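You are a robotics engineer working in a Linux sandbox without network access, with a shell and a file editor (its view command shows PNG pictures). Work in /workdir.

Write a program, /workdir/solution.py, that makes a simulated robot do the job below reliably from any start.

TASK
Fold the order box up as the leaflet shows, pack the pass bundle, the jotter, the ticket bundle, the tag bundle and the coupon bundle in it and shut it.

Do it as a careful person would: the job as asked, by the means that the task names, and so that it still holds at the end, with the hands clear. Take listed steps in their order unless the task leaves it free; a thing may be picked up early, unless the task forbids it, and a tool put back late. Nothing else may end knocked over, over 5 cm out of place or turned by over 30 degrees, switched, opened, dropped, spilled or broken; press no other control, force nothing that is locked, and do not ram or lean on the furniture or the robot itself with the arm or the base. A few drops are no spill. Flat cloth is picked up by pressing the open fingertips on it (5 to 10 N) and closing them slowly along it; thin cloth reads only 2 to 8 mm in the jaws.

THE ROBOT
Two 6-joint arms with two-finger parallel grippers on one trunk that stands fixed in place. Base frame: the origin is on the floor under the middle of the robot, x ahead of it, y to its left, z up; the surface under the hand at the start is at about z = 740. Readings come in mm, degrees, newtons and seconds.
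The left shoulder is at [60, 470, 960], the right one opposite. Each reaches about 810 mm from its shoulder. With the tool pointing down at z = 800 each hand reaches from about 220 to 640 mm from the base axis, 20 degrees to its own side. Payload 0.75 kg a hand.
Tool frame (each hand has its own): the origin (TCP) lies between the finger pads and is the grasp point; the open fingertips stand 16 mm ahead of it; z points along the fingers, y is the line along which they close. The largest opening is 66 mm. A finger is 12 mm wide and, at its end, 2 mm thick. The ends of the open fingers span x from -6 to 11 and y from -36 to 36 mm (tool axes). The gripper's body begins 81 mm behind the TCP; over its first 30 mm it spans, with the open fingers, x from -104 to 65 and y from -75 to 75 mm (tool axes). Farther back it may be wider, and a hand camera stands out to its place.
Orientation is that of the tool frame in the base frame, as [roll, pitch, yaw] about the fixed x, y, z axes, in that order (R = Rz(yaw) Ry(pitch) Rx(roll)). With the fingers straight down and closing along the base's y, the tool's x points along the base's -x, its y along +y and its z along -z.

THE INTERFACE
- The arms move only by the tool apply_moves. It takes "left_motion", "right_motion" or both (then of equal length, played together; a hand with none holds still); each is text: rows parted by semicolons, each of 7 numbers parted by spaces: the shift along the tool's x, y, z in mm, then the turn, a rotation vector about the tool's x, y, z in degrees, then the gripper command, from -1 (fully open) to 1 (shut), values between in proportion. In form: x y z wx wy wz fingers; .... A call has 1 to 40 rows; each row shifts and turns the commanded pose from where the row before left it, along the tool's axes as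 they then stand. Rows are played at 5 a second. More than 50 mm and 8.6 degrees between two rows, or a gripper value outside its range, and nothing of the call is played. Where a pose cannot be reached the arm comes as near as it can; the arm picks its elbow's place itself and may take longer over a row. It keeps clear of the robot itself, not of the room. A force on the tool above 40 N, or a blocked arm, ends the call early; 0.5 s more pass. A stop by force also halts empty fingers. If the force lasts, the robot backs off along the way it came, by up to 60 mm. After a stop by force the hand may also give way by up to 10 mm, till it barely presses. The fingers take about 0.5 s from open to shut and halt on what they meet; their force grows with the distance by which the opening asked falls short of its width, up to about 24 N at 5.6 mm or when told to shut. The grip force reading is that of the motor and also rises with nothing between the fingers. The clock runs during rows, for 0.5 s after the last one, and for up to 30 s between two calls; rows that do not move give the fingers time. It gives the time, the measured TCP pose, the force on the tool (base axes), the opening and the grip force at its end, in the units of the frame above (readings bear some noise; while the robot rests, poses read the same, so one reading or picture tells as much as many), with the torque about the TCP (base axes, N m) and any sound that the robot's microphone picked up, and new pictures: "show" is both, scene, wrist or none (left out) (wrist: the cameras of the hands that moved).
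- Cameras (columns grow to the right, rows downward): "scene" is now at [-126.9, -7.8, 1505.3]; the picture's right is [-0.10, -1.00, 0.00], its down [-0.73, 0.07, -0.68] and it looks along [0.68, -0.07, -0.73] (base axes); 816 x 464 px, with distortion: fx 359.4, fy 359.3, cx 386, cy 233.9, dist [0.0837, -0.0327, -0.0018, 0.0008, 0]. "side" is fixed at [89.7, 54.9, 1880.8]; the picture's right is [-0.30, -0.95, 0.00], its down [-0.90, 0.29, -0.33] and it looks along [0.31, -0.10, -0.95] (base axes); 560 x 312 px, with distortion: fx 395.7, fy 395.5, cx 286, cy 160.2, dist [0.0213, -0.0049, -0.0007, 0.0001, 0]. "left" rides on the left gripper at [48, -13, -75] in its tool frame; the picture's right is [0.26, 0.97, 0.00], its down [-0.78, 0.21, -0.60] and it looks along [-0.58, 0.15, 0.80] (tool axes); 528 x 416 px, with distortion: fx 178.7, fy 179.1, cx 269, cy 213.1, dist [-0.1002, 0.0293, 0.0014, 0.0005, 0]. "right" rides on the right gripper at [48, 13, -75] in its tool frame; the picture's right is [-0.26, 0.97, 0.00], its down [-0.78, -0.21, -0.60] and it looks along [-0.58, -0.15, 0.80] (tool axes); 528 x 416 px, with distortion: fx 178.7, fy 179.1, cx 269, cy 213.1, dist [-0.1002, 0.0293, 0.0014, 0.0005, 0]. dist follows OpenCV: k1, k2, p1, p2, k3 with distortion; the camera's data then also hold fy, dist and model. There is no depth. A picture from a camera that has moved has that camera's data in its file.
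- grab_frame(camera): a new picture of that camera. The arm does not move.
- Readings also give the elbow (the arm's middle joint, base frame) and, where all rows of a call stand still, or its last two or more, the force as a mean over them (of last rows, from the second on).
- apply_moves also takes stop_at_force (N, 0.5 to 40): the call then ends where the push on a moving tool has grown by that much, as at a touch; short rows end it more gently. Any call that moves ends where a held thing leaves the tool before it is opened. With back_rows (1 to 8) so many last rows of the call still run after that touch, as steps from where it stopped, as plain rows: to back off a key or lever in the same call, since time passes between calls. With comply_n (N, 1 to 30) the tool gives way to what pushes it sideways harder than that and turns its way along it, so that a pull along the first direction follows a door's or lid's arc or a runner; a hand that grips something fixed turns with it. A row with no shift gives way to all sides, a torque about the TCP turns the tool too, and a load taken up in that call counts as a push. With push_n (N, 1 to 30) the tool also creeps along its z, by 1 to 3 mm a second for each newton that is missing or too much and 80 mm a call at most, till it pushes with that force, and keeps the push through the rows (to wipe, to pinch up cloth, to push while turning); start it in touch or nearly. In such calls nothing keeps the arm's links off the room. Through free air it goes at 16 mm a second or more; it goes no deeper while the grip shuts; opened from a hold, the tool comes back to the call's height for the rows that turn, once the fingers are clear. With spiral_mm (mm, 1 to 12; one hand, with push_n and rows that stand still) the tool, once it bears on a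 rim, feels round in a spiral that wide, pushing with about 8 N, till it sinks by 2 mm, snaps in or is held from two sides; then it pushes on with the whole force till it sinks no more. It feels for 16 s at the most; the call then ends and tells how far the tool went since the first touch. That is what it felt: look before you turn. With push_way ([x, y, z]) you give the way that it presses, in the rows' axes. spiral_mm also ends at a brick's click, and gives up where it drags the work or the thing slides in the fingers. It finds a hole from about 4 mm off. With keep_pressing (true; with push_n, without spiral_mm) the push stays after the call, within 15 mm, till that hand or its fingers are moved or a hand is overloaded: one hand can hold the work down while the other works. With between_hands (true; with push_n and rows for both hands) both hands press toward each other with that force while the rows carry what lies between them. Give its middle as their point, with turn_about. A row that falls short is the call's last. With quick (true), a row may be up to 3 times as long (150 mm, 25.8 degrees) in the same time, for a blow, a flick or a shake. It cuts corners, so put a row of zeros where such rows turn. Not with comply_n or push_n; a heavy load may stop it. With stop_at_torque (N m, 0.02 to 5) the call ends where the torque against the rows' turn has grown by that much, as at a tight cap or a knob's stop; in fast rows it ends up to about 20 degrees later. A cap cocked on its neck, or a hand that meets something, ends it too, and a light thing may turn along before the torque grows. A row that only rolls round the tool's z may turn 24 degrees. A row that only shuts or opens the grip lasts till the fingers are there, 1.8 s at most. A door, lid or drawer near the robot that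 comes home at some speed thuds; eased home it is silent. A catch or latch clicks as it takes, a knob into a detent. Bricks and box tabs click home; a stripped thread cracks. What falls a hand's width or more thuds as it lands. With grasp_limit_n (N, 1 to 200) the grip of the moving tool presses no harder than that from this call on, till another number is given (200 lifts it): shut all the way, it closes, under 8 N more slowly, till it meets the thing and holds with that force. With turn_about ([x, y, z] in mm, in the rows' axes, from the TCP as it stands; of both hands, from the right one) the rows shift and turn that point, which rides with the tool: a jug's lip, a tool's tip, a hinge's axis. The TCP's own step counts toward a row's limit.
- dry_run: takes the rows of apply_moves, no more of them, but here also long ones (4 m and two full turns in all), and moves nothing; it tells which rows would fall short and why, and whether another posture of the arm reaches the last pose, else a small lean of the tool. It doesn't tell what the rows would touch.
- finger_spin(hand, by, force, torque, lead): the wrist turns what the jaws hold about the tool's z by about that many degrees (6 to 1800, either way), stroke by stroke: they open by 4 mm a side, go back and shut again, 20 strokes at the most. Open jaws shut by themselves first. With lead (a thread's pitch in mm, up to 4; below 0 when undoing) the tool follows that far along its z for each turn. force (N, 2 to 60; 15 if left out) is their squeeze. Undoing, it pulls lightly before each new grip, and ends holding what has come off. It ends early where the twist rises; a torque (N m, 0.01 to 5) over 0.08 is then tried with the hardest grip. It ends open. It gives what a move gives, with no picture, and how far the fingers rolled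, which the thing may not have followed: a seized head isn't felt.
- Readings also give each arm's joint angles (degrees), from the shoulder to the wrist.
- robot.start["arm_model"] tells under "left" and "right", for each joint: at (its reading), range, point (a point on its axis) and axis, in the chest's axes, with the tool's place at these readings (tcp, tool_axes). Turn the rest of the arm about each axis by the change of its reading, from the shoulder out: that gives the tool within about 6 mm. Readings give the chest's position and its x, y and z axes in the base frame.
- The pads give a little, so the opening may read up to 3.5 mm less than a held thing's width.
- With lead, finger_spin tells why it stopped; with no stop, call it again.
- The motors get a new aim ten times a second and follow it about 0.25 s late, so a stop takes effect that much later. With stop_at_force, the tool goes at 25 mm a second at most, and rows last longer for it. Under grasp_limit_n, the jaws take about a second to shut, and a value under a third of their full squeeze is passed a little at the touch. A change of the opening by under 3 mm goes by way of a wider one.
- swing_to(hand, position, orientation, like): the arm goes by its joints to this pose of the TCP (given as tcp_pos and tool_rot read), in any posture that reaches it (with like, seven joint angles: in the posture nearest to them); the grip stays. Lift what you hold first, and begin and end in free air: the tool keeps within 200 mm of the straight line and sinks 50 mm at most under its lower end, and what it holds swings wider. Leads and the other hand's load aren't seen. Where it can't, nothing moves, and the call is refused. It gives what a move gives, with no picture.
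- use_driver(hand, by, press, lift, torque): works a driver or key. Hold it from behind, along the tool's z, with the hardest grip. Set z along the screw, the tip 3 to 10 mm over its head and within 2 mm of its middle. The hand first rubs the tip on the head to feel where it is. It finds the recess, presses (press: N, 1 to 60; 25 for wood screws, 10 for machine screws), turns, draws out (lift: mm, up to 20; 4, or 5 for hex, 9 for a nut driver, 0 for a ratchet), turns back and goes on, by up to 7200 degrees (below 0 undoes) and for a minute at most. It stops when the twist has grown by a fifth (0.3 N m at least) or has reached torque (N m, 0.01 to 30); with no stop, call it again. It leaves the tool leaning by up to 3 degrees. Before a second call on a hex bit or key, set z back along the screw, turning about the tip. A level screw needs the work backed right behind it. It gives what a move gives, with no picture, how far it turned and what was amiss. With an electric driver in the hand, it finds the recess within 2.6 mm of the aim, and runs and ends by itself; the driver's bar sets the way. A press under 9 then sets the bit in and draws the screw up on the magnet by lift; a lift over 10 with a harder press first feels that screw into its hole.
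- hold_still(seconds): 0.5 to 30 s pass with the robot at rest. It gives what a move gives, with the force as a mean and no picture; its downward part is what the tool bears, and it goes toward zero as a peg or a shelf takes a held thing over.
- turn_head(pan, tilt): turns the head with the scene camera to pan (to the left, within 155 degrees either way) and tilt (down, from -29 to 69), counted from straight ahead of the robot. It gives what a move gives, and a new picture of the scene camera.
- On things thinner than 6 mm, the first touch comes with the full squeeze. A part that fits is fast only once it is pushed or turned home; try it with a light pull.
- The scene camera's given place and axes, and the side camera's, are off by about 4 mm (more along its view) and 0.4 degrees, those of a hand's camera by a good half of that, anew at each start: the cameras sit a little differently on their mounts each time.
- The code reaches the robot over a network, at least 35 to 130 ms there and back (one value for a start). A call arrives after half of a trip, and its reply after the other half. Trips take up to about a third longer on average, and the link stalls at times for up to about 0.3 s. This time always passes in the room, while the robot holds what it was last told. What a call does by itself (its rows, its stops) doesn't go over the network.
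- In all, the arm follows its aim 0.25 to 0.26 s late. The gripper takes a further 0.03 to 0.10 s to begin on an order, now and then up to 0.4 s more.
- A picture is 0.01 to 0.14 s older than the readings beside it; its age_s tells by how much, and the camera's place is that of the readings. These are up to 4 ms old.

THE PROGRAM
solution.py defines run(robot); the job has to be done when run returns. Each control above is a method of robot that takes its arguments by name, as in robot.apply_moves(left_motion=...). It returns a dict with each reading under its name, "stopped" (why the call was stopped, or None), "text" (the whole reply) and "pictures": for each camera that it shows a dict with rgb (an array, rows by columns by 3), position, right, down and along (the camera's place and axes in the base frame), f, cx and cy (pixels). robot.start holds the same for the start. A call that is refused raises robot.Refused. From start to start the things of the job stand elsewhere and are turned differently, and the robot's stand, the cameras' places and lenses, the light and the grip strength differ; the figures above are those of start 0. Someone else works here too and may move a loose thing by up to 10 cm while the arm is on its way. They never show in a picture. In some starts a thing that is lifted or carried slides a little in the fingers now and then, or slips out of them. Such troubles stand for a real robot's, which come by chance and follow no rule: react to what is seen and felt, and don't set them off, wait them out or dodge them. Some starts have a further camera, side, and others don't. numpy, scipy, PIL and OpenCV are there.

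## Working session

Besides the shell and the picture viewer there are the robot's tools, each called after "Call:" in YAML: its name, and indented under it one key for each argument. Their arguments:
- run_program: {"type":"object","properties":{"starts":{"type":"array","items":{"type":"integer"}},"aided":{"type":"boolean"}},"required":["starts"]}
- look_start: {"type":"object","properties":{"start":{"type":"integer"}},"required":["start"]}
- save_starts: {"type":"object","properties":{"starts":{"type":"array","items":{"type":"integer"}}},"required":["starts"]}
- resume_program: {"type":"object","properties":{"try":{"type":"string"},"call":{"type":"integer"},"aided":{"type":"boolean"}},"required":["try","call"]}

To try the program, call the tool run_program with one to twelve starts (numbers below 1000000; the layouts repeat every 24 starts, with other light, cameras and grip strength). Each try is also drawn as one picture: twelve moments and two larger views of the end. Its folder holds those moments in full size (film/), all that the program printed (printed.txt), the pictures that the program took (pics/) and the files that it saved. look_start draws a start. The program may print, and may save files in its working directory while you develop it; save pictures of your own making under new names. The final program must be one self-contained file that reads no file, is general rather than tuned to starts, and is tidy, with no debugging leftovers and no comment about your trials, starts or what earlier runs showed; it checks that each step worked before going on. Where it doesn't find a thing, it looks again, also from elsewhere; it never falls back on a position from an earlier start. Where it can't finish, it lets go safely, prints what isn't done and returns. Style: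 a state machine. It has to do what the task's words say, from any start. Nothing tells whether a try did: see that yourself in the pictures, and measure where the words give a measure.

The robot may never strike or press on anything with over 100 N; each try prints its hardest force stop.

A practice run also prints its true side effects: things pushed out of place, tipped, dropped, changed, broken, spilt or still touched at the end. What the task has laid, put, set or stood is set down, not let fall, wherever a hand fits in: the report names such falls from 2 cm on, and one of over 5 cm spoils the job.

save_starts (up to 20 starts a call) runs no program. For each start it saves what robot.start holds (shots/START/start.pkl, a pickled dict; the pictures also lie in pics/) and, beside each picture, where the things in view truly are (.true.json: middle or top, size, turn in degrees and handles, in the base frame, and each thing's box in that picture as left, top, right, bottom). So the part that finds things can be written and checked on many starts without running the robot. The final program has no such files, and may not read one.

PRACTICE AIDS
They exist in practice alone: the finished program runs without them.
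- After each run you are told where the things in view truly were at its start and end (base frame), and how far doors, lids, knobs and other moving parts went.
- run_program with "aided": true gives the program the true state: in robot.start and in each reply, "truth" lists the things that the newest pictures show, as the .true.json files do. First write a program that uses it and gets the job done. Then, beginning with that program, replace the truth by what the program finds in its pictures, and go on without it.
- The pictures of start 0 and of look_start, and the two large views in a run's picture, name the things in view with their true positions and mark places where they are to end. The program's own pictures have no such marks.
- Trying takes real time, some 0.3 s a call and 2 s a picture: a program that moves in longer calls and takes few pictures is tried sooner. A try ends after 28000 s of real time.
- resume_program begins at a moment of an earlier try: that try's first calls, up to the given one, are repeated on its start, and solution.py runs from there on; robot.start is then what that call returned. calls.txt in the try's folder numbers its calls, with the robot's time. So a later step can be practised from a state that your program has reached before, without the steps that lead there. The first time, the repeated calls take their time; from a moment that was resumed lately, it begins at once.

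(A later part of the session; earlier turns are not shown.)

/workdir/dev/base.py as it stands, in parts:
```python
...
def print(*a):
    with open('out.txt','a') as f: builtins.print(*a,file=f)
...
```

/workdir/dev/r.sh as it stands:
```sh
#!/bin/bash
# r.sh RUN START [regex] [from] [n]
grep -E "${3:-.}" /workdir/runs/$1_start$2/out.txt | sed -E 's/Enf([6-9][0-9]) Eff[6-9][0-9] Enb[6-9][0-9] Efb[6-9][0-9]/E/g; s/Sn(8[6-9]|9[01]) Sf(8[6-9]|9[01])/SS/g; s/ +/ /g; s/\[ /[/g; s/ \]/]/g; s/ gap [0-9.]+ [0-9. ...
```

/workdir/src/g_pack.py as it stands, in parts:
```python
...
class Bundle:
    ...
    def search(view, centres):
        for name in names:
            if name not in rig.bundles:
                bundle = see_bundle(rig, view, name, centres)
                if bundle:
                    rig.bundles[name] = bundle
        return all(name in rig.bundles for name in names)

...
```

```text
truly, parts that move: order box right lid wing turns from 90 (shut) to 0 (open) degrees: 0 at the start, 0 to 161.5 on the way, 90.1 at the end; order box lid turns from 90 (shut) to 0 (open) degrees: 0 at the start, -1.3 to 93.1 on the way, 93.1 at the end; order box lid flap turns from 90 (shut) to 0 (open) degrees: 0 at the start, 0 to 109.2 on the way, 86.6 at the end; order box right back ear turns from 90 (shut) to 0 (open) degrees: 0 at the start, -61.9 to 140.5 on the way, 89.6 at the end; order box back wall turns from 90 (shut) to 0 (open) degrees: -0 at the start, -0.2 to 90.5 on the way, 87.6 at the end; order box left lid wing turns from 90 (shut) to 0 (open) degrees: 0 at the start, 0 to 164.9 on the way, 96.2 at the end; order box right side turns from 90 (shut) to 0 (open) degrees: 0 at the start, 0 to 157.8 on the way, 88.9 at the end; order box right front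 ear turns from 90 (shut) to 0 (open) degrees: -0 at the start, -61.5 to 147.4 on the way, 89.6 at the end

start 27: the program ran to its end; ended at 332 s after 188 calls; force stops 0; side effects: none; picture: runs/061_start27/film.png
truly, at the start (base frame, mm): order box middle [467.0, 58.0, 741.0], turned 172.0 degrees; pass bundle middle [311.0, 389.0, 748.0], turned 57.0 degrees; order box inside top [467.0, 56.0, 743.0], turned 172.0 degrees; jotter middle [520.0, 360.0, 748.0], turned 168.0 degrees; ticket bundle middle [379.0, -480.0, 748.0], turned -46.0 degrees; tag bundle middle [557.0, -350.0, 748.0], turned -171.0 degrees; coupon bundle middle [546.0, -469.0, 748.0], turned -33.0 degrees; order box right lid wing middle [325.0, -158.0, 741.0], turned to 0.0 degrees (shut 90.0, open 0.0); order box lid middle [436.0, -170.0, 741.0], turned to 0.0 degrees (shut 90.0, open 0.0); order box lid flap middle [421.0, -276.0, 741.0], turned to 0.0 degrees (shut 90.0, open 0.0); order box right side middle [346.0, 74.0, 741.0], turned to 0.0 degrees (shut 90.0, open 0.0); order box right front ear middle [362.0, 191.0, 741.0], turned to -0.0 degrees (shut 90.0, open 0.0); order box right back ear middle [330.0, -41.0, 741.0], turned to 0.0 degrees (shut 90.0, open 0.0); order box back wall middle [451.0, -59.0, 741.0], turned to -0.0 degrees (shut 90.0, open 0.0); order box left lid wing middle [546.0, -188.0, 741.0], turned to 0.0 degrees (shut 90.0, open 0.0); order box front wall middle [483.0, 174.0, 741.0], turned to -0.0 degrees (shut 90.0, open 0.0)
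truly, at the end (base frame, mm): order box middle [405.0, 9.0, 742.0], turned -180.0 degrees; pass bundle middle [311.0, 389.0, 748.0], turned 57.0 degrees; order box inside top [405.0, 7.0, 743.0], turned -180.0 degrees; jotter middle [520.0, 360.0, 748.0], turned 168.0 degrees; ticket bundle middle [379.0, -480.0, 748.0], turned -46.0 degrees; tag bundle middle [571.0, -370.0, 748.0], turned -169.0 degrees; coupon bundle middle [546.0, -469.0, 748.0], turned -33.0 degrees; order box lid flap middle [407.0, -328.0, 742.0], turned to 0.4 degrees (shut 90.0, open 0.0); order box right lid wing middle [294.0, -225.0, 742.0], turned to 0.4 degrees (shut 90.0, open 0.0); order box lid middle [406.0, -221.0, 741.0], turned to -0.0 degrees (shut 90.0, open 0.0); order box inner wall middle [403.0, 183.0, 742.0], turned to -0.0 degrees (shut 90.0, open 0.0); order box left lid wing middle [518.0, -223.0, 742.0], turned to 0.5 degrees (shut 90.0, open 0.0); order box wall top middle [404.0, 155.0, 742.0], turned to 0.5 degrees (shut 90.0, open 0.0); order box right back ear middle [295.0, -105.0, 767.0], turned to -29.5 degrees (shut 90.0, open 0.0); order box right front ear middle [336.0, 100.0, 767.0], turned to 83.2 degrees (shut 90.0, open 0.0); order box front wall middle [404.0, 126.0, 742.0], turned to -0.0 degrees (shut 90.0, open 0.0)
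truly, parts that move: order box right lid wing turns from 90 (shut) to 0 (open) degrees: 0 at the start, 0 to 0.4 on the way, 0.4 at the end; order box lid turns from 90 (shut) to 0 (open) degrees: 0 at the start, -0.2 to 0.1 on the way, -0 at the end; order box lid flap turns from 90 (shut) to 0 (open) degrees: 0 at the start, 0 to 0.4 on the way, 0.4 at the end; order box right side turns from 90 (shut) to 0 (open) degrees: 0 at the start, 0 to 156.3 on the way, 89.2 at the end; order box right front ear turns from 90 (shut) to 0 (open) degrees: -0 at the start, -62.6 to 145.9 on the way, 83.2 at the end; order box right back ear turns from 90 (shut) to 0 (open) degrees: 0 at the start, -62.5 to 0.1 on the way, -29.5 at the end; order box back wall turns from 90 (shut) to 0 (open) degrees: -0 at the start, -0.1 to 0.2 on the way, 0 at the end; order box left lid wing turns from 90 (shut) to 0 (open) degrees: 0 at the start, 0 to 0.5 on the way, 0.5 at the end
Not done: turn in ear 1; turn in ear 2; turn in ear 3; turn in ear 4; crease the front wall's top; lock the front wall; crease the near wing; crease the far wing; crease the lid's flap; raise the back wall; pack the pass bundle; pack the jotter; pack the ticket bundle; pack the tag bundle; pack the coupon bundle; shut the lid | last trouble: the fingers do not hold the ear

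start 28: the program ran to its end; ended at 393 s after 205 calls; force stops 0; side effects: none; picture: runs/061_start28/film.png
truly, at the start (base frame, mm): order box middle [473.0, -9.0, 741.0], turned 177.0 degrees; pass bundle middle [288.0, 448.0, 748.0], turned -90.0 degrees; order box inside top [473.0, -11.0, 743.0], turned 177.0 degrees; jotter middle [497.0, 366.0, 748.0], turned -81.0 degrees; ticket bundle middle [301.0, -449.0, 748.0], turned 152.0 degrees; tag bundle middle [449.0, -498.0, 748.0], turned 118.0 degrees; coupon bundle middle [287.0, -366.0, 748.0], turned 179.0 degrees; order box right lid wing middle [349.0, -235.0, 741.0], turned to 0.0 degrees (shut 90.0, open 0.0); order box lid middle [461.0, -238.0, 741.0], turned to 0.0 degrees (shut 90.0, open 0.0); order box right back ear middle [345.0, -119.0, 741.0], turned to 0.0 degrees (shut 90.0, open 0.0); order box right front ear middle [358.0, 115.0, 741.0], turned to -0.0 degrees (shut 90.0, open 0.0); order box lid flap middle [455.0, -345.0, 741.0], turned to 0.0 degrees (shut 90.0, open 0.0); order box right side middle [351.0, -2.0, 741.0], turned to 0.0 degrees (shut 90.0, open 0.0); order box back wall middle [467.0, -126.0, 741.0], turned to -0.0 degrees (shut 90.0, open 0.0); order box front wall middle [479.0, 108.0, 741.0], turned to -0.0 degrees (shut 90.0, open 0.0); order box wall top middle [481.0, 137.0, 741.0], turned to -0.0 degrees (shut 90.0, open 0.0)
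truly, at the end (base frame, mm): order box middle [389.0, 2.0, 742.0], turned -176.0 degrees; pass bundle middle [288.0, 448.0, 748.0], turned -90.0 degrees; order box inside top [389.0, 1.0, 743.0], turned -176.0 degrees; jotter middle [497.0, 366.0, 748.0], turned -81.0 degrees; ticket bundle middle [301.0, -449.0, 748.0], turned 152.0 degrees; tag bundle middle [449.0, -498.0, 748.0], turned 118.0 degrees; coupon bundle middle [531.0, -430.0, 748.0], turned -174.0 degrees; order box lid flap middle [413.0, -334.0, 742.0], turned to 0.3 degrees (shut 90.0, open 0.0); order box right lid wing middle [293.0, -238.0, 742.0], turned to 0.3 degrees (shut 90.0, open 0.0); order box lid middle [405.0, -226.0, 741.0], turned to 0.0 degrees (shut 90.0, open 0.0); order box inner wall middle [377.0, 176.0, 742.0], turned to -0.0 degrees (shut 90.0, open 0.0); order box left lid wing middle [517.0, -222.0, 742.0], turned to 0.3 degrees (shut 90.0, open 0.0); order box wall top middle [379.0, 148.0, 742.0], turned to 0.8 degrees (shut 90.0, open 0.0); order box front wall middle [381.0, 119.0, 742.0], turned to -0.0 degrees (shut 90.0, open 0.0); order box right back ear middle [326.0, -95.0, 768.0], turned to 80.5 degrees (shut 90.0, open 0.0); order box right front ear middle [315.0, 87.0, 768.0], turned to 86.1 degrees (shut 90.0, open 0.0)
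truly, parts that move: order box right lid wing turns from 90 (shut) to 0 (open) degrees: 0 at the start, 0 to 0.3 on the way, 0.3 at the end; order box lid turns from 90 (shut) to 0 (open) degrees: 0 at the start, -0.2 to 0.1 on the way, 0 at the end; order box right back ear turns from 90 (shut) to 0 (open) degrees: 0 at the start, -55.5 to 138.3 on the way, 80.5 at the end; order box right front ear turns from 90 (shut) to 0 (open) degrees: -0 at the start, -55.6 to 147.2 on the way, 86.1 at the end; order box lid flap turns from 90 (shut) to 0 (open) degrees: 0 at the start, 0 to 0.3 on the way, 0.3 at the end; order box right side turns from 90 (shut) to 0 (open) degrees: 0 at the start, 0 to 153.9 on the way, 88.5 at the end; order box back wall turns from 90 (shut) to 0 (open) degrees: -0 at the start, -0.1 to 0.9 on the way, -0 at the end; order box front wall turns from 90 (shut) to 0 (open) degrees: -0 at the start, -0.1 to 0.4 on the way, -0 at the end
Not done: turn in ear 3; turn in ear 4; crease the front wall's top; lock the front wall; crease the near wing; crease the far wing; crease the lid's flap; raise the back wall; pack the pass bundle; pack the jotter; pack the ticket bundle; pack the tag bundle; pack the coupon bundle; shut the lid | last trouble: the fingers do not hold the ear

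start 29: the program ran to its end; ended at 982 s after 558 calls; force stops 1, the hardest at 40 N; side effects: none; picture: runs/061_start29/film.png
truly, at the start (base frame, mm): order box middle [351.0, 1.0, 741.0], turned -146.0 degrees; pass bundle middle [375.0, 290.0, 748.0], turned -29.0 degrees; order box inside top [352.0, -1.0, 743.0], turned -146.0 degrees; jotter middle [501.0, 418.0, 748.0], turned -65.0 degrees; ticket bundle middle [554.0, -429.0, 748.0], turned -176.0 degrees; tag bundle middle [611.0, -322.0, 748.0], turned 127.0 degrees; coupon bundle middle [311.0, -352.0, 748.0], turned 102.0 degrees; order box right back ear middle [315.0, -164.0, 741.0], turned to 0.0 degrees (shut 90.0, open 0.0); order box right lid wing middle [387.0, -255.0, 741.0], turned to 0.0 degrees (shut 90.0, open 0.0); order box back wall middle [416.0, -97.0, 741.0], turned to -0.0 degrees (shut 90.0, open 0.0); order box lid middle [478.0, -190.0, 741.0], turned to 0.0 degrees (shut 90.0, open 0.0); order box right side middle [250.0, -67.0, 741.0], turned to 0.0 degrees (shut 90.0, open 0.0); order box front wall middle [286.0, 98.0, 741.0], turned to -0.0 degrees (shut 90.0, open 0.0); order box wall top middle [270.0, 122.0, 741.0], turned to -0.0 degrees (shut 90.0, open 0.0); order box left front ear middle [388.0, 166.0, 741.0], turned to -0.0 degrees (shut 90.0, open 0.0); order box inner wall middle [255.0, 146.0, 741.0], turned to -0.0 degrees (shut 90.0, open 0.0)
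truly, at the end (base frame, mm): order box middle [410.0, 6.0, 741.0], turned -174.0 degrees; pass bundle middle [446.0, 32.0, 751.0], turned -84.0 degrees; order box inside top [410.0, 5.0, 743.0], turned -174.0 degrees; jotter middle [446.0, 31.0, 767.0], turned 97.0 degrees; ticket bundle middle [365.0, 23.0, 751.0], turned 97.0 degrees; tag bundle middle [363.0, 30.0, 767.0], turned 98.0 degrees; coupon bundle middle [410.0, -48.0, 751.0], turned -174.0 degrees; order box wall top middle [400.0, 94.0, 793.0], turned to 86.3 degrees (shut 90.0, open 0.0); order box front wall middle [400.0, 98.0, 767.0], turned to 89.4 degrees (shut 90.0, open 0.0); order box right back ear middle [352.0, -89.0, 767.0], turned to 89.5 degrees (shut 90.0, open 0.0); order box right front ear middle [333.0, 87.0, 767.0], turned to 89.6 degrees (shut 90.0, open 0.0); order box inner wall middle [401.0, 91.0, 768.0], turned to 92.9 degrees (shut 90.0, open 0.0); order box lid flap middle [401.0, 86.0, 772.0], turned to 88.0 degrees (shut 90.0, open 0.0); order box left front ear middle [467.0, 102.0, 767.0], turned to 89.6 degrees (shut 90.0, open 0.0); order box back wall middle [420.0, -86.0, 767.0], turned to 88.0 degrees (shut 90.0, open 0.0)
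truly, parts that move: order box right back ear turns from 90 (shut) to 0 (open) degrees: 0 at the start, -61.2 to 135.8 on the way, 89.5 at the end; order box right lid wing turns from 90 (shut) to 0 (open) degrees: 0 at the start, 0 to 159.4 on the way, 90.8 at the end; order box back wall turns from 90 (shut) to 0 (open) degrees: -0 at the start, -1 to 90.5 on the way, 88 at the end; order box lid turns from 90 (shut) to 0 (open) degrees: 0 at the start, -0.3 to 91.7 on the way, 91.7 at the end; order box right side turns from 90 (shut) to 0 (open) degrees: 0 at the start, 0 to 155.3 on the way, 88.9 at the end; order box front wall turns from 90 (shut) to 0 (open) degrees: -0 at the start, -0.2 to 90.7 on the way, 89.4 at the end; order box wall top turns from 90 (shut) to 0 (open) degrees: -0 at the start, -0 to 124.4 on the way, 86.3 at the end; order box left front ear turns from 90 (shut) to 0 (open) degrees: -0 at the start, -35.7 to 144.7 on the way, 89.6 at the end

start 30: the program ran to its end; ended at 879 s after 563 calls; force stops 3, the hardest at 40 N; side effects: none; picture: runs/061_start30/film.png
truly, at the start (base frame, mm): order box middle [417.0, 192.0, 741.0], turned 154.0 degrees; pass bundle middle [350.0, 456.0, 748.0], turned 51.0 degrees; order box inside top [417.0, 190.0, 743.0], turned 154.0 degrees; jotter middle [517.0, 429.0, 748.0], turned 168.0 degrees; ticket bundle middle [469.0, -415.0, 748.0], turned -30.0 degrees; tag bundle middle [267.0, -333.0, 748.0], turned -48.0 degrees; coupon bundle middle [407.0, -212.0, 748.0], turned 78.0 degrees; order box front wall middle [470.0, 297.0, 741.0], turned to -0.0 degrees (shut 90.0, open 0.0); order box wall top middle [483.0, 323.0, 741.0], turned to -0.0 degrees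 (shut 90.0, open 0.0); order box inner wall middle [495.0, 348.0, 741.0], turned to -0.0 degrees (shut 90.0, open 0.0); order box left lid wing middle [414.0, -66.0, 741.0], turned to 0.0 degrees (shut 90.0, open 0.0); order box left front ear middle [579.0, 243.0, 741.0], turned to -0.0 degrees (shut 90.0, open 0.0); order box right front ear middle [360.0, 351.0, 741.0], turned to -0.0 degrees (shut 90.0, open 0.0); order box lid flap middle [267.0, -110.0, 741.0], turned to 0.0 degrees (shut 90.0, open 0.0); order box left side middle [527.0, 137.0, 741.0], turned to 0.0 degrees (shut 90.0, open 0.0); order box right side middle [308.0, 246.0, 741.0], turned to 0.0 degrees (shut 90.0, open 0.0)
truly, at the end (base frame, mm): order box middle [400.0, 3.0, 741.0], turned 180.0 degrees; pass bundle middle [350.0, 456.0, 748.0], turned 51.0 degrees; order box inside top [400.0, 1.0, 743.0], turned 180.0 degrees; jotter middle [513.0, 460.0, 748.0], turned 179.0 degrees; ticket bundle middle [469.0, -431.0, 748.0], turned 5.0 degrees; tag bundle middle [329.0, -431.0, 748.0], turned 8.0 degrees; coupon bundle middle [593.0, -370.0, 748.0], turned 10.0 degrees; order box lid flap middle [400.0, -334.0, 742.0], turned to 0.6 degrees (shut 90.0, open 0.0); order box right lid wing middle [288.0, -229.0, 742.0], turned to 1.1 degrees (shut 90.0, open 0.0); order box lid middle [400.0, -226.0, 742.0], turned to -0.7 degrees (shut 90.0, open 0.0); order box left lid wing middle [512.0, -230.0, 742.0], turned to 0.4 degrees (shut 90.0, open 0.0); order box wall top middle [401.0, 126.0, 785.0], turned to 40.2 degrees (shut 90.0, open 0.0); order box inner wall middle [400.0, 101.0, 793.0], turned to 77.3 degrees (shut 90.0, open 0.0); order box front wall middle [400.0, 110.0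, 762.0], turned to 52.0 degrees (shut 90.0, open 0.0); order box right front ear middle [332.0, 94.0, 768.0], turned to 85.9 degrees (shut 90.0, open 0.0); order box right back ear middle [331.0, -90.0, 768.0], turned to 80.7 degrees (shut 90.0, open 0.0)
truly, parts that move: order box front wall turns from 90 (shut) to 0 (open) degrees: -0 at the start, -0.2 to 90.7 on the way, 52 at the end; order box wall top turns from 90 (shut) to 0 (open) degrees: -0 at the start, -0 to 118.6 on the way, 40.2 at the end; order box inner wall turns from 90 (shut) to 0 (open) degrees: -0 at the start, -0 to 131.9 on the way, 77.3 at the end; order box left lid wing turns from 90 (shut) to 0 (open) degrees: 0 at the start, 0 to 0.5 on the way, 0.4 at the end; order box left front ear turns from 90 (shut) to 0 (open) degrees: -0 at the start, -39.2 to 144.3 on the way, 85.9 at the end; order box right front ear turns from 90 (shut) to 0 (open) degrees: -0 at the start, -32.8 to 147.1 on the way, 85.9 at the end; order box lid flap turns from 90 (shut) to 0 (open) degrees: 0 at the start, 0 to 0.6 on the way, 0.6 at the end; order box left side turns from 90 (shut) to 0 (open) degrees: 0 at the start, 0 to 149.5 on the way, 88.1 at the end
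Not done: lock the front wall; crease the near wing; crease the far wing; crease the lid's flap; raise the back wall; pack the pass bundle; pack the jotter; pack the ticket bundle; pack the tag bundle; pack the coupon bundle; shut the lid | last trouble: None

start 31: the program ran to its end; ended at 637 s after 369 calls; force stops 0; side effects: none; picture: runs/061_start31/film.png
truly, at the start (base frame, mm): order box middle [388.0, 69.0, 741.0], turned -161.0 degrees; pass bundle middle [326.0, 441.0, 748.0], turned -39.0 degrees; order box inside top [389.0, 67.0, 743.0], turned -161.0 degrees; jotter middle [283.0, 308.0, 748.0], turned 119.0 degrees; ticket bundle middle [255.0, -315.0, 748.0], turned -77.0 degrees; tag bundle middle [542.0, -436.0, 748.0], turned -45.0 degrees; coupon bundle middle [386.0, -413.0, 748.0], turned -86.0 degrees; order box right side middle [273.0, 29.0, 741.0], turned to 0.0 degrees (shut 90.0, open 0.0); order box front wall middle [350.0, 180.0, 741.0], turned to -0.0 degrees (shut 90.0, open 0.0); order box right front ear middle [235.0, 141.0, 741.0], turned to -0.0 degrees (shut 90.0, open 0.0); order box wall top middle [341.0, 207.0, 741.0], turned to -0.0 degrees (shut 90.0, open 0.0); order box right lid wing middle [357.0, -188.0, 741.0], turned to 0.0 degrees (shut 90.0, open 0.0); order box back wall middle [426.0, -42.0, 741.0], turned to -0.0 degrees (shut 90.0, open 0.0); order box inner wall middle [332.0, 234.0, 741.0], turned to -0.0 degrees (shut 90.0, open 0.0); order box right back ear middle [310.0, -81.0, 741.0], turned to 0.0 degrees (shut 90.0, open 0.0); order box left side middle [504.0, 108.0, 741.0], turned to 0.0 degrees (shut 90.0, open 0.0)
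truly, at the end (base frame, mm): order box middle [395.0, 6.0, 742.0], turned -180.0 degrees; pass bundle middle [326.0, 441.0, 748.0], turned -39.0 degrees; order box inside top [395.0, 4.0, 743.0], turned -180.0 degrees; jotter middle [283.0, 384.0, 748.0], turned 113.0 degrees; ticket bundle middle [311.0, -490.0, 748.0], turned -48.0 degrees; tag bundle middle [542.0, -436.0, 748.0], turned -45.0 degrees; coupon bundle middle [389.0, -429.0, 748.0], turned -173.0 degrees; order box lid flap middle [397.0, -331.0, 742.0], turned to 0.4 degrees (shut 90.0, open 0.0); order box right lid wing middle [284.0, -227.0, 742.0], turned to 0.5 degrees (shut 90.0, open 0.0); order box lid middle [396.0, -224.0, 741.0], turned to 0.0 degrees (shut 90.0, open 0.0); order box inner wall middle [395.0, 120.0, 805.0], turned to 3.1 degrees (shut 90.0, open 0.0); order box wall top middle [395.0, 133.0, 780.0], turned to 70.4 degrees (shut 90.0, open 0.0); order box left lid wing middle [508.0, -227.0, 742.0], turned to 0.3 degrees (shut 90.0, open 0.0); order box front wall middle [395.0, 116.0, 759.0], turned to 43.1 degrees (shut 90.0, open 0.0); order box right front ear middle [326.0, 96.0, 769.0], turned to 84.1 degrees (shut 90.0, open 0.0); order box right back ear middle [325.0, -88.0, 769.0], turned to 79.6 degrees (shut 90.0, open 0.0)
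truly, parts that move: order box right side turns from 90 (shut) to 0 (open) degrees: 0 at the start, 0 to 158.4 on the way, 85.6 at the end; order box front wall turns from 90 (shut) to 0 (open) degrees: -0 at the start, -0.2 to 90.7 on the way, 43.1 at the end; order box right front ear turns from 90 (shut) to 0 (open) degrees: -0 at the start, -64 to 144.3 on the way, 84.1 at the end; order box wall top turns from 90 (shut) to 0 (open) degrees: -0 at the start, -0 to 123.3 on the way, 70.4 at the end; order box right lid wing turns from 90 (shut) to 0 (open) degrees: 0 at the start, 0 to 0.7 on the way, 0.5 at the end; order box back wall turns from 90 (shut) to 0 (open) degrees: -0 at the start, -0.1 to 0.2 on the way, -0 at the end; order box inner wall turns from 90 (shut) to 0 (open) degrees: -0 at the start, -0.5 to 15.2 on the way, 3.1 at the end; order box right back ear turns from 90 (shut) to 0 (open) degrees: 0 at the start, -65.2 to 136.9 on the way, 79.6 at the end
Not done: lock the front wall; crease the near wing; crease the far wing; crease the lid's flap; raise the back wall; pack the pass bundle; pack the jotter; pack the ticket bundle; pack the tag bundle; pack the coupon bundle; shut the lid | last trouble: the left hand has no room

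start 32: the program ran to its end; ended at 943 s after 502 calls; force stops 0; side effects: none; picture: runs/061_start32/film.png
truly, at the start (base frame, mm): order box middle [322.0, -22.0, 741.0], turned -177.0 degrees; pass bundle middle [350.0, 387.0, 748.0], turned -53.0 degrees; order box inside top [322.0, -24.0, 743.0], turned -177.0 degrees; jotter middle [378.0, 275.0, 748.0], turned -89.0 degrees; ticket bundle middle [681.0, -368.0, 748.0], turned -26.0 degrees; tag bundle middle [304.0, -474.0, 748.0], turned 176.0 degrees; coupon bundle middle [548.0, -436.0, 748.0], turned 103.0 degrees; order box left lid wing middle [446.0, -249.0, 741.0], turned to 0.0 degrees (shut 90.0, open 0.0); order box lid flap middle [340.0, -358.0, 741.0], turned to 0.0 degrees (shut 90.0, open 0.0); order box lid middle [334.0, -251.0, 741.0], turned to 0.0 degrees (shut 90.0, open 0.0); order box front wall middle [316.0, 95.0, 741.0], turned to -0.0 degrees (shut 90.0, open 0.0); order box wall top middle [314.0, 124.0, 741.0], turned to -0.0 degrees (shut 90.0, open 0.0); order box left back ear middle [450.0, -132.0, 741.0], turned to 0.0 degrees (shut 90.0, open 0.0); order box right front ear middle [194.0, 89.0, 741.0], turned to -0.0 degrees (shut 90.0, open 0.0); order box inner wall middle [313.0, 152.0, 741.0], turned to -0.0 degrees (shut 90.0, open 0.0); order box back wall middle [328.0, -139.0, 741.0], turned to -0.0 degrees (shut 90.0, open 0.0)
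truly, at the end (base frame, mm): order box middle [406.0, 9.0, 741.0], turned -174.0 degrees; pass bundle middle [442.0, 36.0, 751.0], turned -84.0 degrees; order box inside top [406.0, 7.0, 743.0], turned -174.0 degrees; jotter middle [443.0, 34.0, 767.0], turned -86.0 degrees; ticket bundle middle [360.0, 29.0, 751.0], turned -84.0 degrees; tag bundle middle [359.0, 33.0, 767.0], turned 98.0 degrees; order box wall top middle [397.0, 97.0, 793.0], turned to 90.3 degrees (shut 90.0, open 0.0); order box front wall middle [396.0, 100.0, 767.0], turned to 89.4 degrees (shut 90.0, open 0.0); order box right front ear middle [330.0, 90.0, 767.0], turned to 89.6 degrees (shut 90.0, open 0.0); order box inner wall middle [397.0, 93.0, 767.0], turned to 88.9 degrees (shut 90.0, open 0.0); order box lid flap middle [398.0, 89.0, 772.0], turned to 87.5 degrees (shut 90.0, open 0.0); order box right back ear middle [348.0, -86.0, 767.0], turned to 89.4 degrees (shut 90.0, open 0.0); order box left front ear middle [464.0, 104.0, 767.0], turned to 89.6 degrees (shut 90.0, open 0.0); order box back wall middle [416.0, -83.0, 767.0], turned to 87.6 degrees (shut 90.0, open 0.0)
truly, parts that move: order box left lid wing turns from 90 (shut) to 0 (open) degrees: 0 at the start, 0 to 164.7 on the way, 93.8 at the end; order box lid flap turns from 90 (shut) to 0 (open) degrees: 0 at the start, 0 to 110.1 on the way, 87.5 at the end; order box lid turns from 90 (shut) to 0 (open) degrees: 0 at the start, -1.3 to 92.1 on the way, 92.1 at the end; order box front wall turns from 90 (shut) to 0 (open) degrees: -0 at the start, -0.2 to 90.6 on the way, 89.4 at the end; order box wall top turns from 90 (shut) to 0 (open) degrees: -0 at the start, -0 to 123.4 on the way, 90.3 at the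 end; order box left back ear turns from 90 (shut) to 0 (open) degrees: 0 at the start, -64.6 to 145.2 on the way, 84.8 at the end; order box right front ear turns from 90 (shut) to 0 (open) degrees: -0 at the start, -68.3 to 143.7 on the way, 89.6 at the end; order box inner wall turns from 90 (shut) to 0 (open) degrees: -0 at the start, -0.6 to 109.3 on the way, 88.9 at the end

start 34: the program ran to its end; ended at 1049 s after 588 calls; force stops 0; side effects: none; picture: runs/061_start34/film.png
truly, at the start (base frame, mm): order box middle [430.0, 64.0, 741.0], turned 155.0 degrees; pass bundle middle [372.0, 379.0, 748.0], turned 158.0 degrees; order box inside top [429.0, 62.0, 743.0], turned 155.0 degrees; jotter middle [592.0, 468.0, 748.0], turned -93.0 degrees; ticket bundle middle [301.0, -394.0, 748.0], turned -92.0 degrees; tag bundle middle [416.0, -356.0, 748.0], turned 109.0 degrees; coupon bundle middle [579.0, -182.0, 748.0], turned 176.0 degrees; order box right side middle [319.0, 115.0, 741.0], turned to 0.0 degrees (shut 90.0, open 0.0); order box right front ear middle [368.0, 221.0, 741.0], turned to -0.0 degrees (shut 90.0, open 0.0); order box front wall middle [479.0, 170.0, 741.0], turned to -0.0 degrees (shut 90.0, open 0.0); order box wall top middle [491.0, 196.0, 741.0], turned to -0.0 degrees (shut 90.0, open 0.0); order box inner wall middle [503.0, 222.0, 741.0], turned to -0.0 degrees (shut 90.0, open 0.0); order box right back ear middle [270.0, 8.0, 741.0], turned to 0.0 degrees (shut 90.0, open 0.0); order box back wall middle [381.0, -43.0, 741.0], turned to -0.0 degrees (shut 90.0, open 0.0); order box lid middle [334.0, -145.0, 741.0], turned to 0.0 degrees (shut 90.0, open 0.0); order box left front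 ear middle [590.0, 119.0, 741.0], turned to -0.0 degrees (shut 90.0, open 0.0)
truly, at the end (base frame, mm): order box middle [417.0, 9.0, 741.0], turned -175.0 degrees; pass bundle middle [454.0, 33.0, 751.0], turned 94.0 degrees; order box inside top [417.0, 7.0, 743.0], turned -175.0 degrees; jotter middle [454.0, 33.0, 767.0], turned 94.0 degrees; ticket bundle middle [371.0, 24.0, 751.0], turned 96.0 degrees; tag bundle middle [372.0, 28.0, 767.0], turned 95.0 degrees; coupon bundle middle [416.0, -48.0, 751.0], turned 5.0 degrees; order box wall top middle [409.0, 97.0, 793.0], turned to 85.7 degrees (shut 90.0, open 0.0); order box front wall middle [408.0, 100.0, 767.0], turned to 89.4 degrees (shut 90.0, open 0.0); order box right front ear middle [341.0, 90.0, 767.0], turned to 89.6 degrees (shut 90.0, open 0.0); order box lid flap middle [409.0, 88.0, 774.0], turned to 87.9 degrees (shut 90.0, open 0.0); order box inner wall middle [409.0, 93.0, 768.0], turned to 93.5 degrees (shut 90.0, open 0.0); order box right back ear middle [357.0, -86.0, 767.0], turned to 89.5 degrees (shut 90.0, open 0.0); order box left front ear middle [476.0, 103.0, 767.0], turned to 89.6 degrees (shut 90.0, open 0.0); order box back wall middle [425.0, -84.0, 767.0], turned to 87.4 degrees (shut 90.0, open 0.0)
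truly, parts that move: order box right side turns from 90 (shut) to 0 (open) degrees: 0 at the start, 0 to 155.5 on the way, 88.9 at the end; order box right front ear turns from 90 (shut) to 0 (open) degrees: -0 at the start, -60.3 to 147.7 on the way, 89.6 at the end; order box front wall turns from 90 (shut) to 0 (open) degrees: -0 at the start, -0.2 to 90.6 on the way, 89.4 at the end; order box wall top turns from 90 (shut) to 0 (open) degrees: -0 at the start, -0 to 124.5 on the way, 85.7 at the end; order box inner wall turns from 90 (shut) to 0 (open) degrees: -0 at the start, -0.8 to 111.7 on the way, 93.5 at the end; order box right back ear turns from 90 (shut) to 0 (open) degrees: 0 at the start, -60.3 to 138.8 on the way, 89.5 at the end; order box back wall turns from 90 (shut) to 0 (open) degrees: -0 at the start, -1.8 to 90.5 on the way, 87.4 at the end; order box lid turns from 90 (shut) to 0 (open) degrees: 0 at the start, -1.4 to 91.6 on the way, 91.6 at the end
```

```bash
cd /workdir; for s in 25 27 28; do echo "-- $s"; dev/r.sh 061 $s "fit|ear|MARK|TROUB" 11 200 | grep -A3 -m1 -B3 "ear (.ear., -1, $( [ $s = 27 ] && echo 1 || echo -1 ))" ; done; for s in 24 30 31; do echo "-- $s"; dev/r.sh 061 $s "." 1 500 | sed -n '/MARK turn in ear 4/,$p' | grep -v choose | cut -c1-150| head -24; done
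```

```text
-- 25
 ear ('ear', 1, 1) 2.1
 fit [92. 82.5] [528, 349] (395 4 0.8) Sn89 Sf92 Enf79 Eff88 Enb-17 Efb-40 || (390 2 1) Sn89 Sf93 Enf84 Eff83 Enb-18 Efb-40
== MARK turn in ear 2 call 186 t 329.2 (395 4 0.8) Sn89 Sf92 Enf79 Eff88 Enb-17 Efb-40 || (390 2 1) Sn89 Sf93 Enf84 Eff83 Enb-18 Efb-40
 ear ('ear', -1, -1) 1.8
 ear ('ear', -1, -1) 2.4
 fit [94.6 94.4] [556, 571] (396 4 0.8) Sn89 Sf92 Enf79 Eff88 Enb2 Efb-40 || (390 2 1) Sn89 Sf93 Enf84 Eff83 Enb82 Efb-40
 ear ('ear', -1, -1) 0.0
-- 27
 fit [97.2 86.9 88.9 88.8] [597, 390, 431, 429] (416 36 -0.4) SS Enf-29 Eff-15 Enb-28 Efb-13 || (421 35 0) Sn90 Sf148 Enf-30 Eff-30 Enb-30 Efb-30
== MARK raise the far side wall call 124 t 203.2 (416 36 -0.4) SS Enf-29 Eff-15 Enb-28 Efb-13 || (421 35 0) Sn90 Sf148 Enf-30 Eff-30 Enb-30 Efb-30
 fit [94.] [546] (399 9 0.1) SS Enf-29 Eff-15 Enb-28 Efb-13 || (404 9 0) Sn90 Sf148 Enf-30 Eff-13 Enb-30 Efb-30
 ear ('ear', -1, 1) 1.9
 ear ('ear', -1, 1) 1.9
 fit [95.3 95.] [548, 557] (400 9 0.1) SS Eff-15 Enb-28 Efb-13 || (404 9 0) Sn89 Sf148 Enf83 Eff-13 Enb-30 Efb-13
 ear ('ear', -1, 1) 0.0
-- 28
 ear ('ear', 1, 1) 2.1
 fit [90.3 82.6] [454, 310] (397 6 1.3) SS Enf80 Eff86 Enb-28 Efb-12 || (397 5 2) SS Enf83 Eff83 Enb-30 Efb-12
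== MARK turn in ear 2 call 151 t 274.8 (397 6 1.3) SS Enf80 Eff86 Enb-28 Efb-12 || (397 5 2) SS Enf83 Eff83 Enb-30 Efb-12
 ear ('ear', -1, -1) 1.8
 ear ('ear', -1, -1) 2.3
 fit [97.1 96.8] [531, 539] (395 7 2.4) SS Enf80 Eff86 Enb2 Efb-12 || (394 6 3) Sn92 Sf86 Enf84 Eff83 Enb81 Efb-12
 ear ('ear', -1, -1) 0.0
-- 24
== MARK turn in ear 4 call 222 t 403.9 (398 10 1.6) SS E || (390 6 2) SS Enf83 Eff84 Enb80 Efb-16
 confirm 1.00 [0. 0. 0.]
 pinch top [0.3 -0.3 0.2] tq -0.54
 pinched [-0.2 -6.9 -0.4] 56.7 5.1
 tipped 52.0 6.8
 PROBE tipped 229 || (390 8 2) T17 I25 SS Enf83 Eff84 Enb80
 fit [96.1 96.1] [519, 519] (400 7 1.6) T8 SS E || (392 4 2) T3 I6 SS Enf83 Eff84 Enb80
 confirm 1.00 [0. 0.1 0.]
 pinch top [-0.5 -0. 0.] tq -0.31
 pinched [-0.8 -6.7 -0.2] 57.7 6.2
 tipped 51.7 6.8
 PROBE tipped 241 || (393 5 2) T18 I32 SS Enf83 Eff84 Enb80
 fit [97.1 97.1] [536, 536] (402 6 1.4) T12 SS E || (394 2 2) T4 I10 SS Enf83 Eff84 Enb80
 confirm 1.00 [0.3 0.3 0.1]
 fold top 131 short [1.5 2.5 1.6]
 fold top 131 short [1.9 2. 1.2]
 fold top 131 short [2.1 0.6 1.3]
 at peak [0.3 0.4 -0.9] [-0.1, -0.8, -0.6]
 PROBE peak 254 || (394 2 2) F2 T14 I124 E
 fit [86. 91.1 86.1 98.6 86.1] [383, 439, 342, 606, 342] (402 6 1.4) T8 I72 SS E || (395 2 2) T7 I73 E
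== MARK crease the front wall's top call 260 t 462.8 (402 6 1.4) T8 I72 SS E || (395 2 2) T7 I73 E
 confirm 1.00 [0.6 0.3 0.]
 PROBE lifted 266 || (395 3 1) F53 T5 I43 SS Enf84 Eff85 Enb80
 fit [98.4 98.4 98.4] [604, 604, 604] (402 6 1.4) F26 T4 I62 SS E || (395 2 1) F26 T5 I58 SS Enf84 Eff84 Enb80
-- 30
== MARK turn in ear 4 call 233 t 424.2 (396 7 0.2) SS E || (400 7 0) SS E
 confirm 0.99 [0.1 0.4 0.]
 pinch top [1.5 0.4 0.9] tq -0.08
 pinched [1.6 -0.7 1.1] 60.5 9.4
 tipped 57.6 5.7
 PROBE tipped 239 || (400 8 0) T26 I19 SS Enf83 Eff84 Enb82
 fit [97.4 97.4] [544, 544] (397 5 -0.1) T9 SS E || (401 5 0) T7 I3 SS E
 confirm 1.00 [0. 0.4 0.]
 fold top 131 short [3.1 3.5 1.1]
 fold top 131 short [3.5 2.6 1.5]
 fold top 131 short [2.9 1.6 0.9]
 at peak [-2.4 0.5 -2.3] [-1.1, 2.0, -0.9]
 PROBE peak 252 || (401 5 0) F2 T115 I13 E
 fit [99.1 99.1 98.8 97.9 97.4] [645, 645, 640, 596, 612] (397 5 -0.2) T75 SS E || (401 5 0) T67 I7 E
== MARK crease the front wall's top call 258 t 467.1 (397 5 -0.2) T75 SS E || (401 5 0) T67 I7 E
 confirm 1.00 [0.2 0.2 0.]
 PROBE lifted 264 || (402 5 0) F49 T50 I3 Sn87 E
 fit [98.4 98.4 98.4] [637, 636, 636] (397 4 -0.3) F23 T52 I8 SS E || (402 5 0) F24 T54 I4 Sn87 E
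 confirm 0.99 [0.2 0.5 0.]
 PROBE risen 277 || (402 4 -1) F91 T65 I7 Sn86 E
278 t504 l tip [28.9 74.2 12.8] err [-1.1 -3.2 -0.2] 0.8 F [5.6 -5.4 0.7] gap 36.0 0.7 stopped in row 14 (left hand): the held thing left the tool; th
 PROBE rolled 280 || (401 5 0) F87 T86 I53 Sf90 E
 squeezed 31.0 27.2 [10.8 7.9 5.3] 0
 PROBE squeezed 282 || (400 8 0) F87 T44 I104 Sf90 E
-- 31
== MARK turn in ear 4 call 242 t 463.6 (397 4 0.4) SS E || (397 4 1) Sn85 Sf89 E
 confirm 1.00 [0. 0.2 0.]
 pinch top [1. -1. 0.5] tq -0.34
 pinched [1. -6.1 0.1] 59.5 4.9
 tipped 49.2 0.0
 PROBE tipped 249 || (398 5 1) Sn85 Sf89 Enf84 Eff83 Enb80
 fit [97.9 97.9] [547, 547] (400 2 0.1) SS E || (400 1 1) Sn85 Sf89 E
 confirm 1.00 [0.2 0.2 0.1]
 pinch top [0.6 -0.2 0.3] tq 0.04
 pinched [0.5 0.8 0.5] 58.5 6.9
 tipped 56.2 4.5
 PROBE tipped 260 || (401 0 1) T28 I15 Sn85 Sf89 Enf84 Eff83 Enb80
 fit [97.8 97.8] [545, 545] (401 -1 -0.1) T7 SS E || (401 -1 1) T8 Sn85 Sf89 E
 confirm 1.00 [0.5 0. 0.1]
 fold top 131 short [4.4 3.5 1.1]
 fold top 131 short [4.1 3.6 0.6]
 fold top 131 short [1.9 2.5 0.3]
 at peak [-2. -1.4 0.6] [3.5, -2.3, 0.4]
 PROBE peak 273 || (401 -1 1) F2 T120 I9 E
 fit [98.8 98.9 98.9 97.1 98.8] [637, 641, 641, 577, 639] (402 -1 -0.1) T75 SS E || (401 -1 1) T70 I3 E
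== MARK crease the front wall's top call 279 t 525.0 (402 -1 -0.1) T75 SS E || (401 -1 1) T70 I3 E
 confirm 1.00 [0.4 0.1 0.]
 PROBE lifted 285 || (401 -2 1) F46 T56 Sn85 Sf87 Enf84 Eff84 Enb80
 fit [99.1 99.1 99.1] [649, 649, 649] (401 -3 -0.1) F22 T54 I10 SS E || (400 -3 1) F22 T60 Sn85 Sf87 E
```

```bash
cd /workdir && cat > dev/ps.py <<'E'
import sys,glob,re
rows=[]
for d in sorted(sum([glob.glob('/workdir/runs/%s_*'%r) for r in sys.argv[1:]],[])):
    L=open(d+'/out.txt').read().split('\n')
    for i,l in enumerate(L):
        if l.startswith('  pinch ') and L[i+1].startswith('  pinched') and L[i+2].startswith('  tipped'):
            name=l[8:l.index('[')].replace("'",'').replace(' ',''); v=lambda s:[float(x) for x in re.search(r'\[(.*?)\]',s)[1].split()]
            a,b=v(l),v(L[i+1]); k=1 if name in('top','flap') else 0
            tq=float(l.split('tq')[1]) if 'tq' in l else 0; t=L[i+2].split()
            rows.append((name,'%s:%+.1f/%+.0f/%.0f%s'%(d[-2:],tq,b[k]-a[k],float(t[1]),'' if float(t[2])>1.5 else 'X')))
for n in sorted({r[0] for r in rows}): print(n,' '.join(r[1] for r in rows if r[0]==n))
E
python3 dev/ps.py 061; for s in 24 30 31; do echo "-- $s"; dev/r.sh 061 $s "." 1 500 | sed -n '/MARK crease the front/,$p' | grep -v "choose\|confirm" | cut -c1-150| sed -n '4,22p'; done
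```

```text
(side,-1) 24:+0.2/+2/48 24:+0.2/+1/45 25:+0.3/+4/52 26:+0.3/+2/49 27:+0.0/+1/48 28:+0.7/+5/50 29:+0.6/+3/52 30:+0.1/+2/51 31:+0.0/+1/49 31:-0.1/-1/46 32:+0.4/+6/49 32:+0.7/+5/46 34:+0.1/+4/44X 34:+0.3/+2/47
(side,1) 24:+0.2/-2/44X 24:+0.4/-2/40X 25:+0.2/-2/41X 25:-0.1/-0/48 26:+0.1/+1/40X 27:+0.1/+2/43X 28:-0.4/-1/44X 29:-0.1/-1/39X 30:-0.1/+0/50 31:-0.5/-2/41X 31:+0.1/+0/47 32:+0.7/-2/43X 34:+0.2/+0/41X 34:+0.3/-0/41X 34:-0.1/+1/48
(wing,-1) 26:+0.4/+2/46 29:+0.3/+2/44 32:+0.2/+3/35X 34:-0.0/+1/35X
(wing,1) 26:-0.7/-2/40 29:+0.2/-1/34X 32:+0.0/-2/35X 34:-0.1/+0/36X 34:-0.0/-2/39
flap 26:+0.4/+2/44 29:+0.6/+3/42 32:+0.0/+2/43 34:-0.1/+1/40
top 24:-0.5/-7/52 24:-0.3/-7/52 26:+0.7/-2/57 29:+0.3/-3/60 29:+0.0/-1/58 30:-0.1/-1/58 31:-0.3/-5/49X 31:+0.0/+1/56 32:+0.8/-3/58 32:+0.5/-1/57 34:-0.2/-1/59
-- 24
 PROBE risen 279 || (398 -2 -1) F61 T2 I86 Sn86 E
 PROBE rolled 281 || (399 -2 -1) F78 I119 Sf92 E
 squeezed 44.5 26.5 [-5. 15.4 -25.4] 0
 PROBE squeezed 283 || (399 -2 -1) F79 I119 Sf92 E
 squeezed 44.3 26.5 [-4.8 15.9 -24.9] 0
 PROBE squeezed 285 || (399 -2 -1) F79 T2 I119 Sf92 E
 squeezed 44.1 26.3 [-4.4 16. -24.3] 0
 PROBE squeezed 287 || (399 -2 -1) F80 T2 I119 Sf92 E
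 squeezed 43.9 25.2 [-4.1 16.3 -23.9] 0
 PROBE squeezed 289 || (399 -2 -1) F80 T2 I119 Sf92 E
 squeezed 43.7 25.2 [-3.5 16.6 -23.7] 0
 PROBE squeezed 291 || (399 -2 -1) F81 T2 I120 Sf92 E
 squeezed 43.4 30.0 [-3.2 16.6 -23.4] 0
 PROBE squeezed 293 || (398 -2 -1) F81 I120 Sf92 E
 clicks 0
297 t520 l tip [23.2 95. 46.5] err [79.3 -58.8 -125.2] 80.2 F [4.2 -3.6 0.5] gap 43.7 31.7 stopped in row 2 (left hand): the force on the tool passed 
297 t520 r tip [2.9 -51.6 31.5] err [53.5 99.6 -137.7] 54.6 F [0.1 0.8 0.5] gap 55.6 0.0 stopped in row 2 (left hand): the force on the tool passed it
 TROUBLE 297 inspect stopped in row 2 (left hand): the force on the tool passed its limit at 40 N (the readings are from after the stop); the commande
 fit [84.4 92.6 92.4 93.5 93.6 97.1] [425, 524, 533, 531, 534, 684] (400 -7 1.3) F43 T19 I64 Sn92 Sf90 E || (392 -10 1) F46 T5 I73 Sf92 E
-- 30
 PROBE risen 277 || (402 4 -1) F91 T65 I7 Sn86 E
278 t504 l tip [28.9 74.2 12.8] err [-1.1 -3.2 -0.2] 0.8 F [5.6 -5.4 0.7] gap 36.0 0.7 stopped in row 14 (left hand): the held thing left the tool; th
 PROBE rolled 280 || (401 5 0) F87 T86 I53 Sf90 E
 squeezed 31.0 27.2 [10.8 7.9 5.3] 0
 PROBE squeezed 282 || (400 8 0) F87 T44 I104 Sf90 E
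 squeezed 30.2 31.4 [8.2 6.7 5.4] 0
 PROBE squeezed 284 || (402 9 0) F87 T39 I110 Sf90 E
 squeezed 29.5 29.4 [7.8 6.1 5.5] 0
 PROBE squeezed 286 || (402 9 0) F88 T36 I113 Sf90 E
 squeezed 29.5 28.6 [7.3 4.8 5.1] 0
 PROBE squeezed 288 || (402 11 0) F88 T35 I114 Sf90 E
 squeezed 29.2 29.0 [7. 4.8 5.2] 0
 PROBE squeezed 290 || (403 10 0) F88 T35 I114 Sf90 E
 squeezed 29.2 28.3 [6.9 4.5 5.3] 0
 PROBE squeezed 292 || (403 10 0) F88 T35 I115 Sf90 E
 clicks 0
296 t526 l tip [17. 100.7 38.3] err [-9.2 8.5 -92.4] 6.8 F [5.3 -5.2 -0.6] gap 36.0 27.3 stopped in row 2 (left hand): the force on the tool passed it
 TROUBLE 296 inspect stopped in row 2 (left hand): the force on the tool passed its limit at 40 N (the readings are from after the stop); the commande
 fit [90.8 96.3 96.6 96.2 96. 94.8] [565, 628, 635, 624, 621, 582] (401 7 3.3) F48 T36 I65 SS E || (406 7 3) F48 T32 I69 Sf90 E
-- 31
 PROBE risen 298 || (400 -4 0) F91 T67 I3 SS Eff95 Enb80 Efb85
 TROUBLE 298 work a pose is out of the left hand's reach
 fit [88.7 91.5 91.8 98.8 98.8 98.9] [454, 496, 501, 639, 639, 644] (401 -6 -0.3) F43 T66 I11 SS E || (400 -5 0) F44 T70 I3 SS E
 fit [98.6] [638] (396 6 -0.5) F43 T66 I11 SS E || (395 6 0) F43 T70 I3 SS E
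 TROUBLE 316 work the left hand has no room
 fit [98.1] [630] (396 6 -0.5) F43 T66 I11 SS E || (395 6 0) F43 T70 I3 SS E
 TROUBLE 324 work the left hand has no room
 fit [98.2] [631] (396 6 -0.5) F43 T66 I11 SS E || (395 6 0) F43 T70 I3 SS E
 TROUBLE 332 work the left hand has no room
 fit [98.3] [635] (396 6 -0.5) F43 T66 I11 SS E || (395 6 0) F43 T70 I3 SS E
 TROUBLE 340 work the left hand has no room
 fit [98.2] [632] (396 6 -0.5) F43 T66 I11 SS E || (395 6 0) F43 T70 I3 SS E
 TROUBLE 348 work the left hand has no room
 fit [98.2] [633] (396 6 -0.5) F43 T66 I11 SS E || (395 6 0) F43 T70 I3 SS E
 TROUBLE 356 work the left hand has no room
 fit [98.6] [639] (396 6 -0.5) F43 T66 I11 SS E || (395 6 0) F43 T70 I3 SS E
GIVE UP
```

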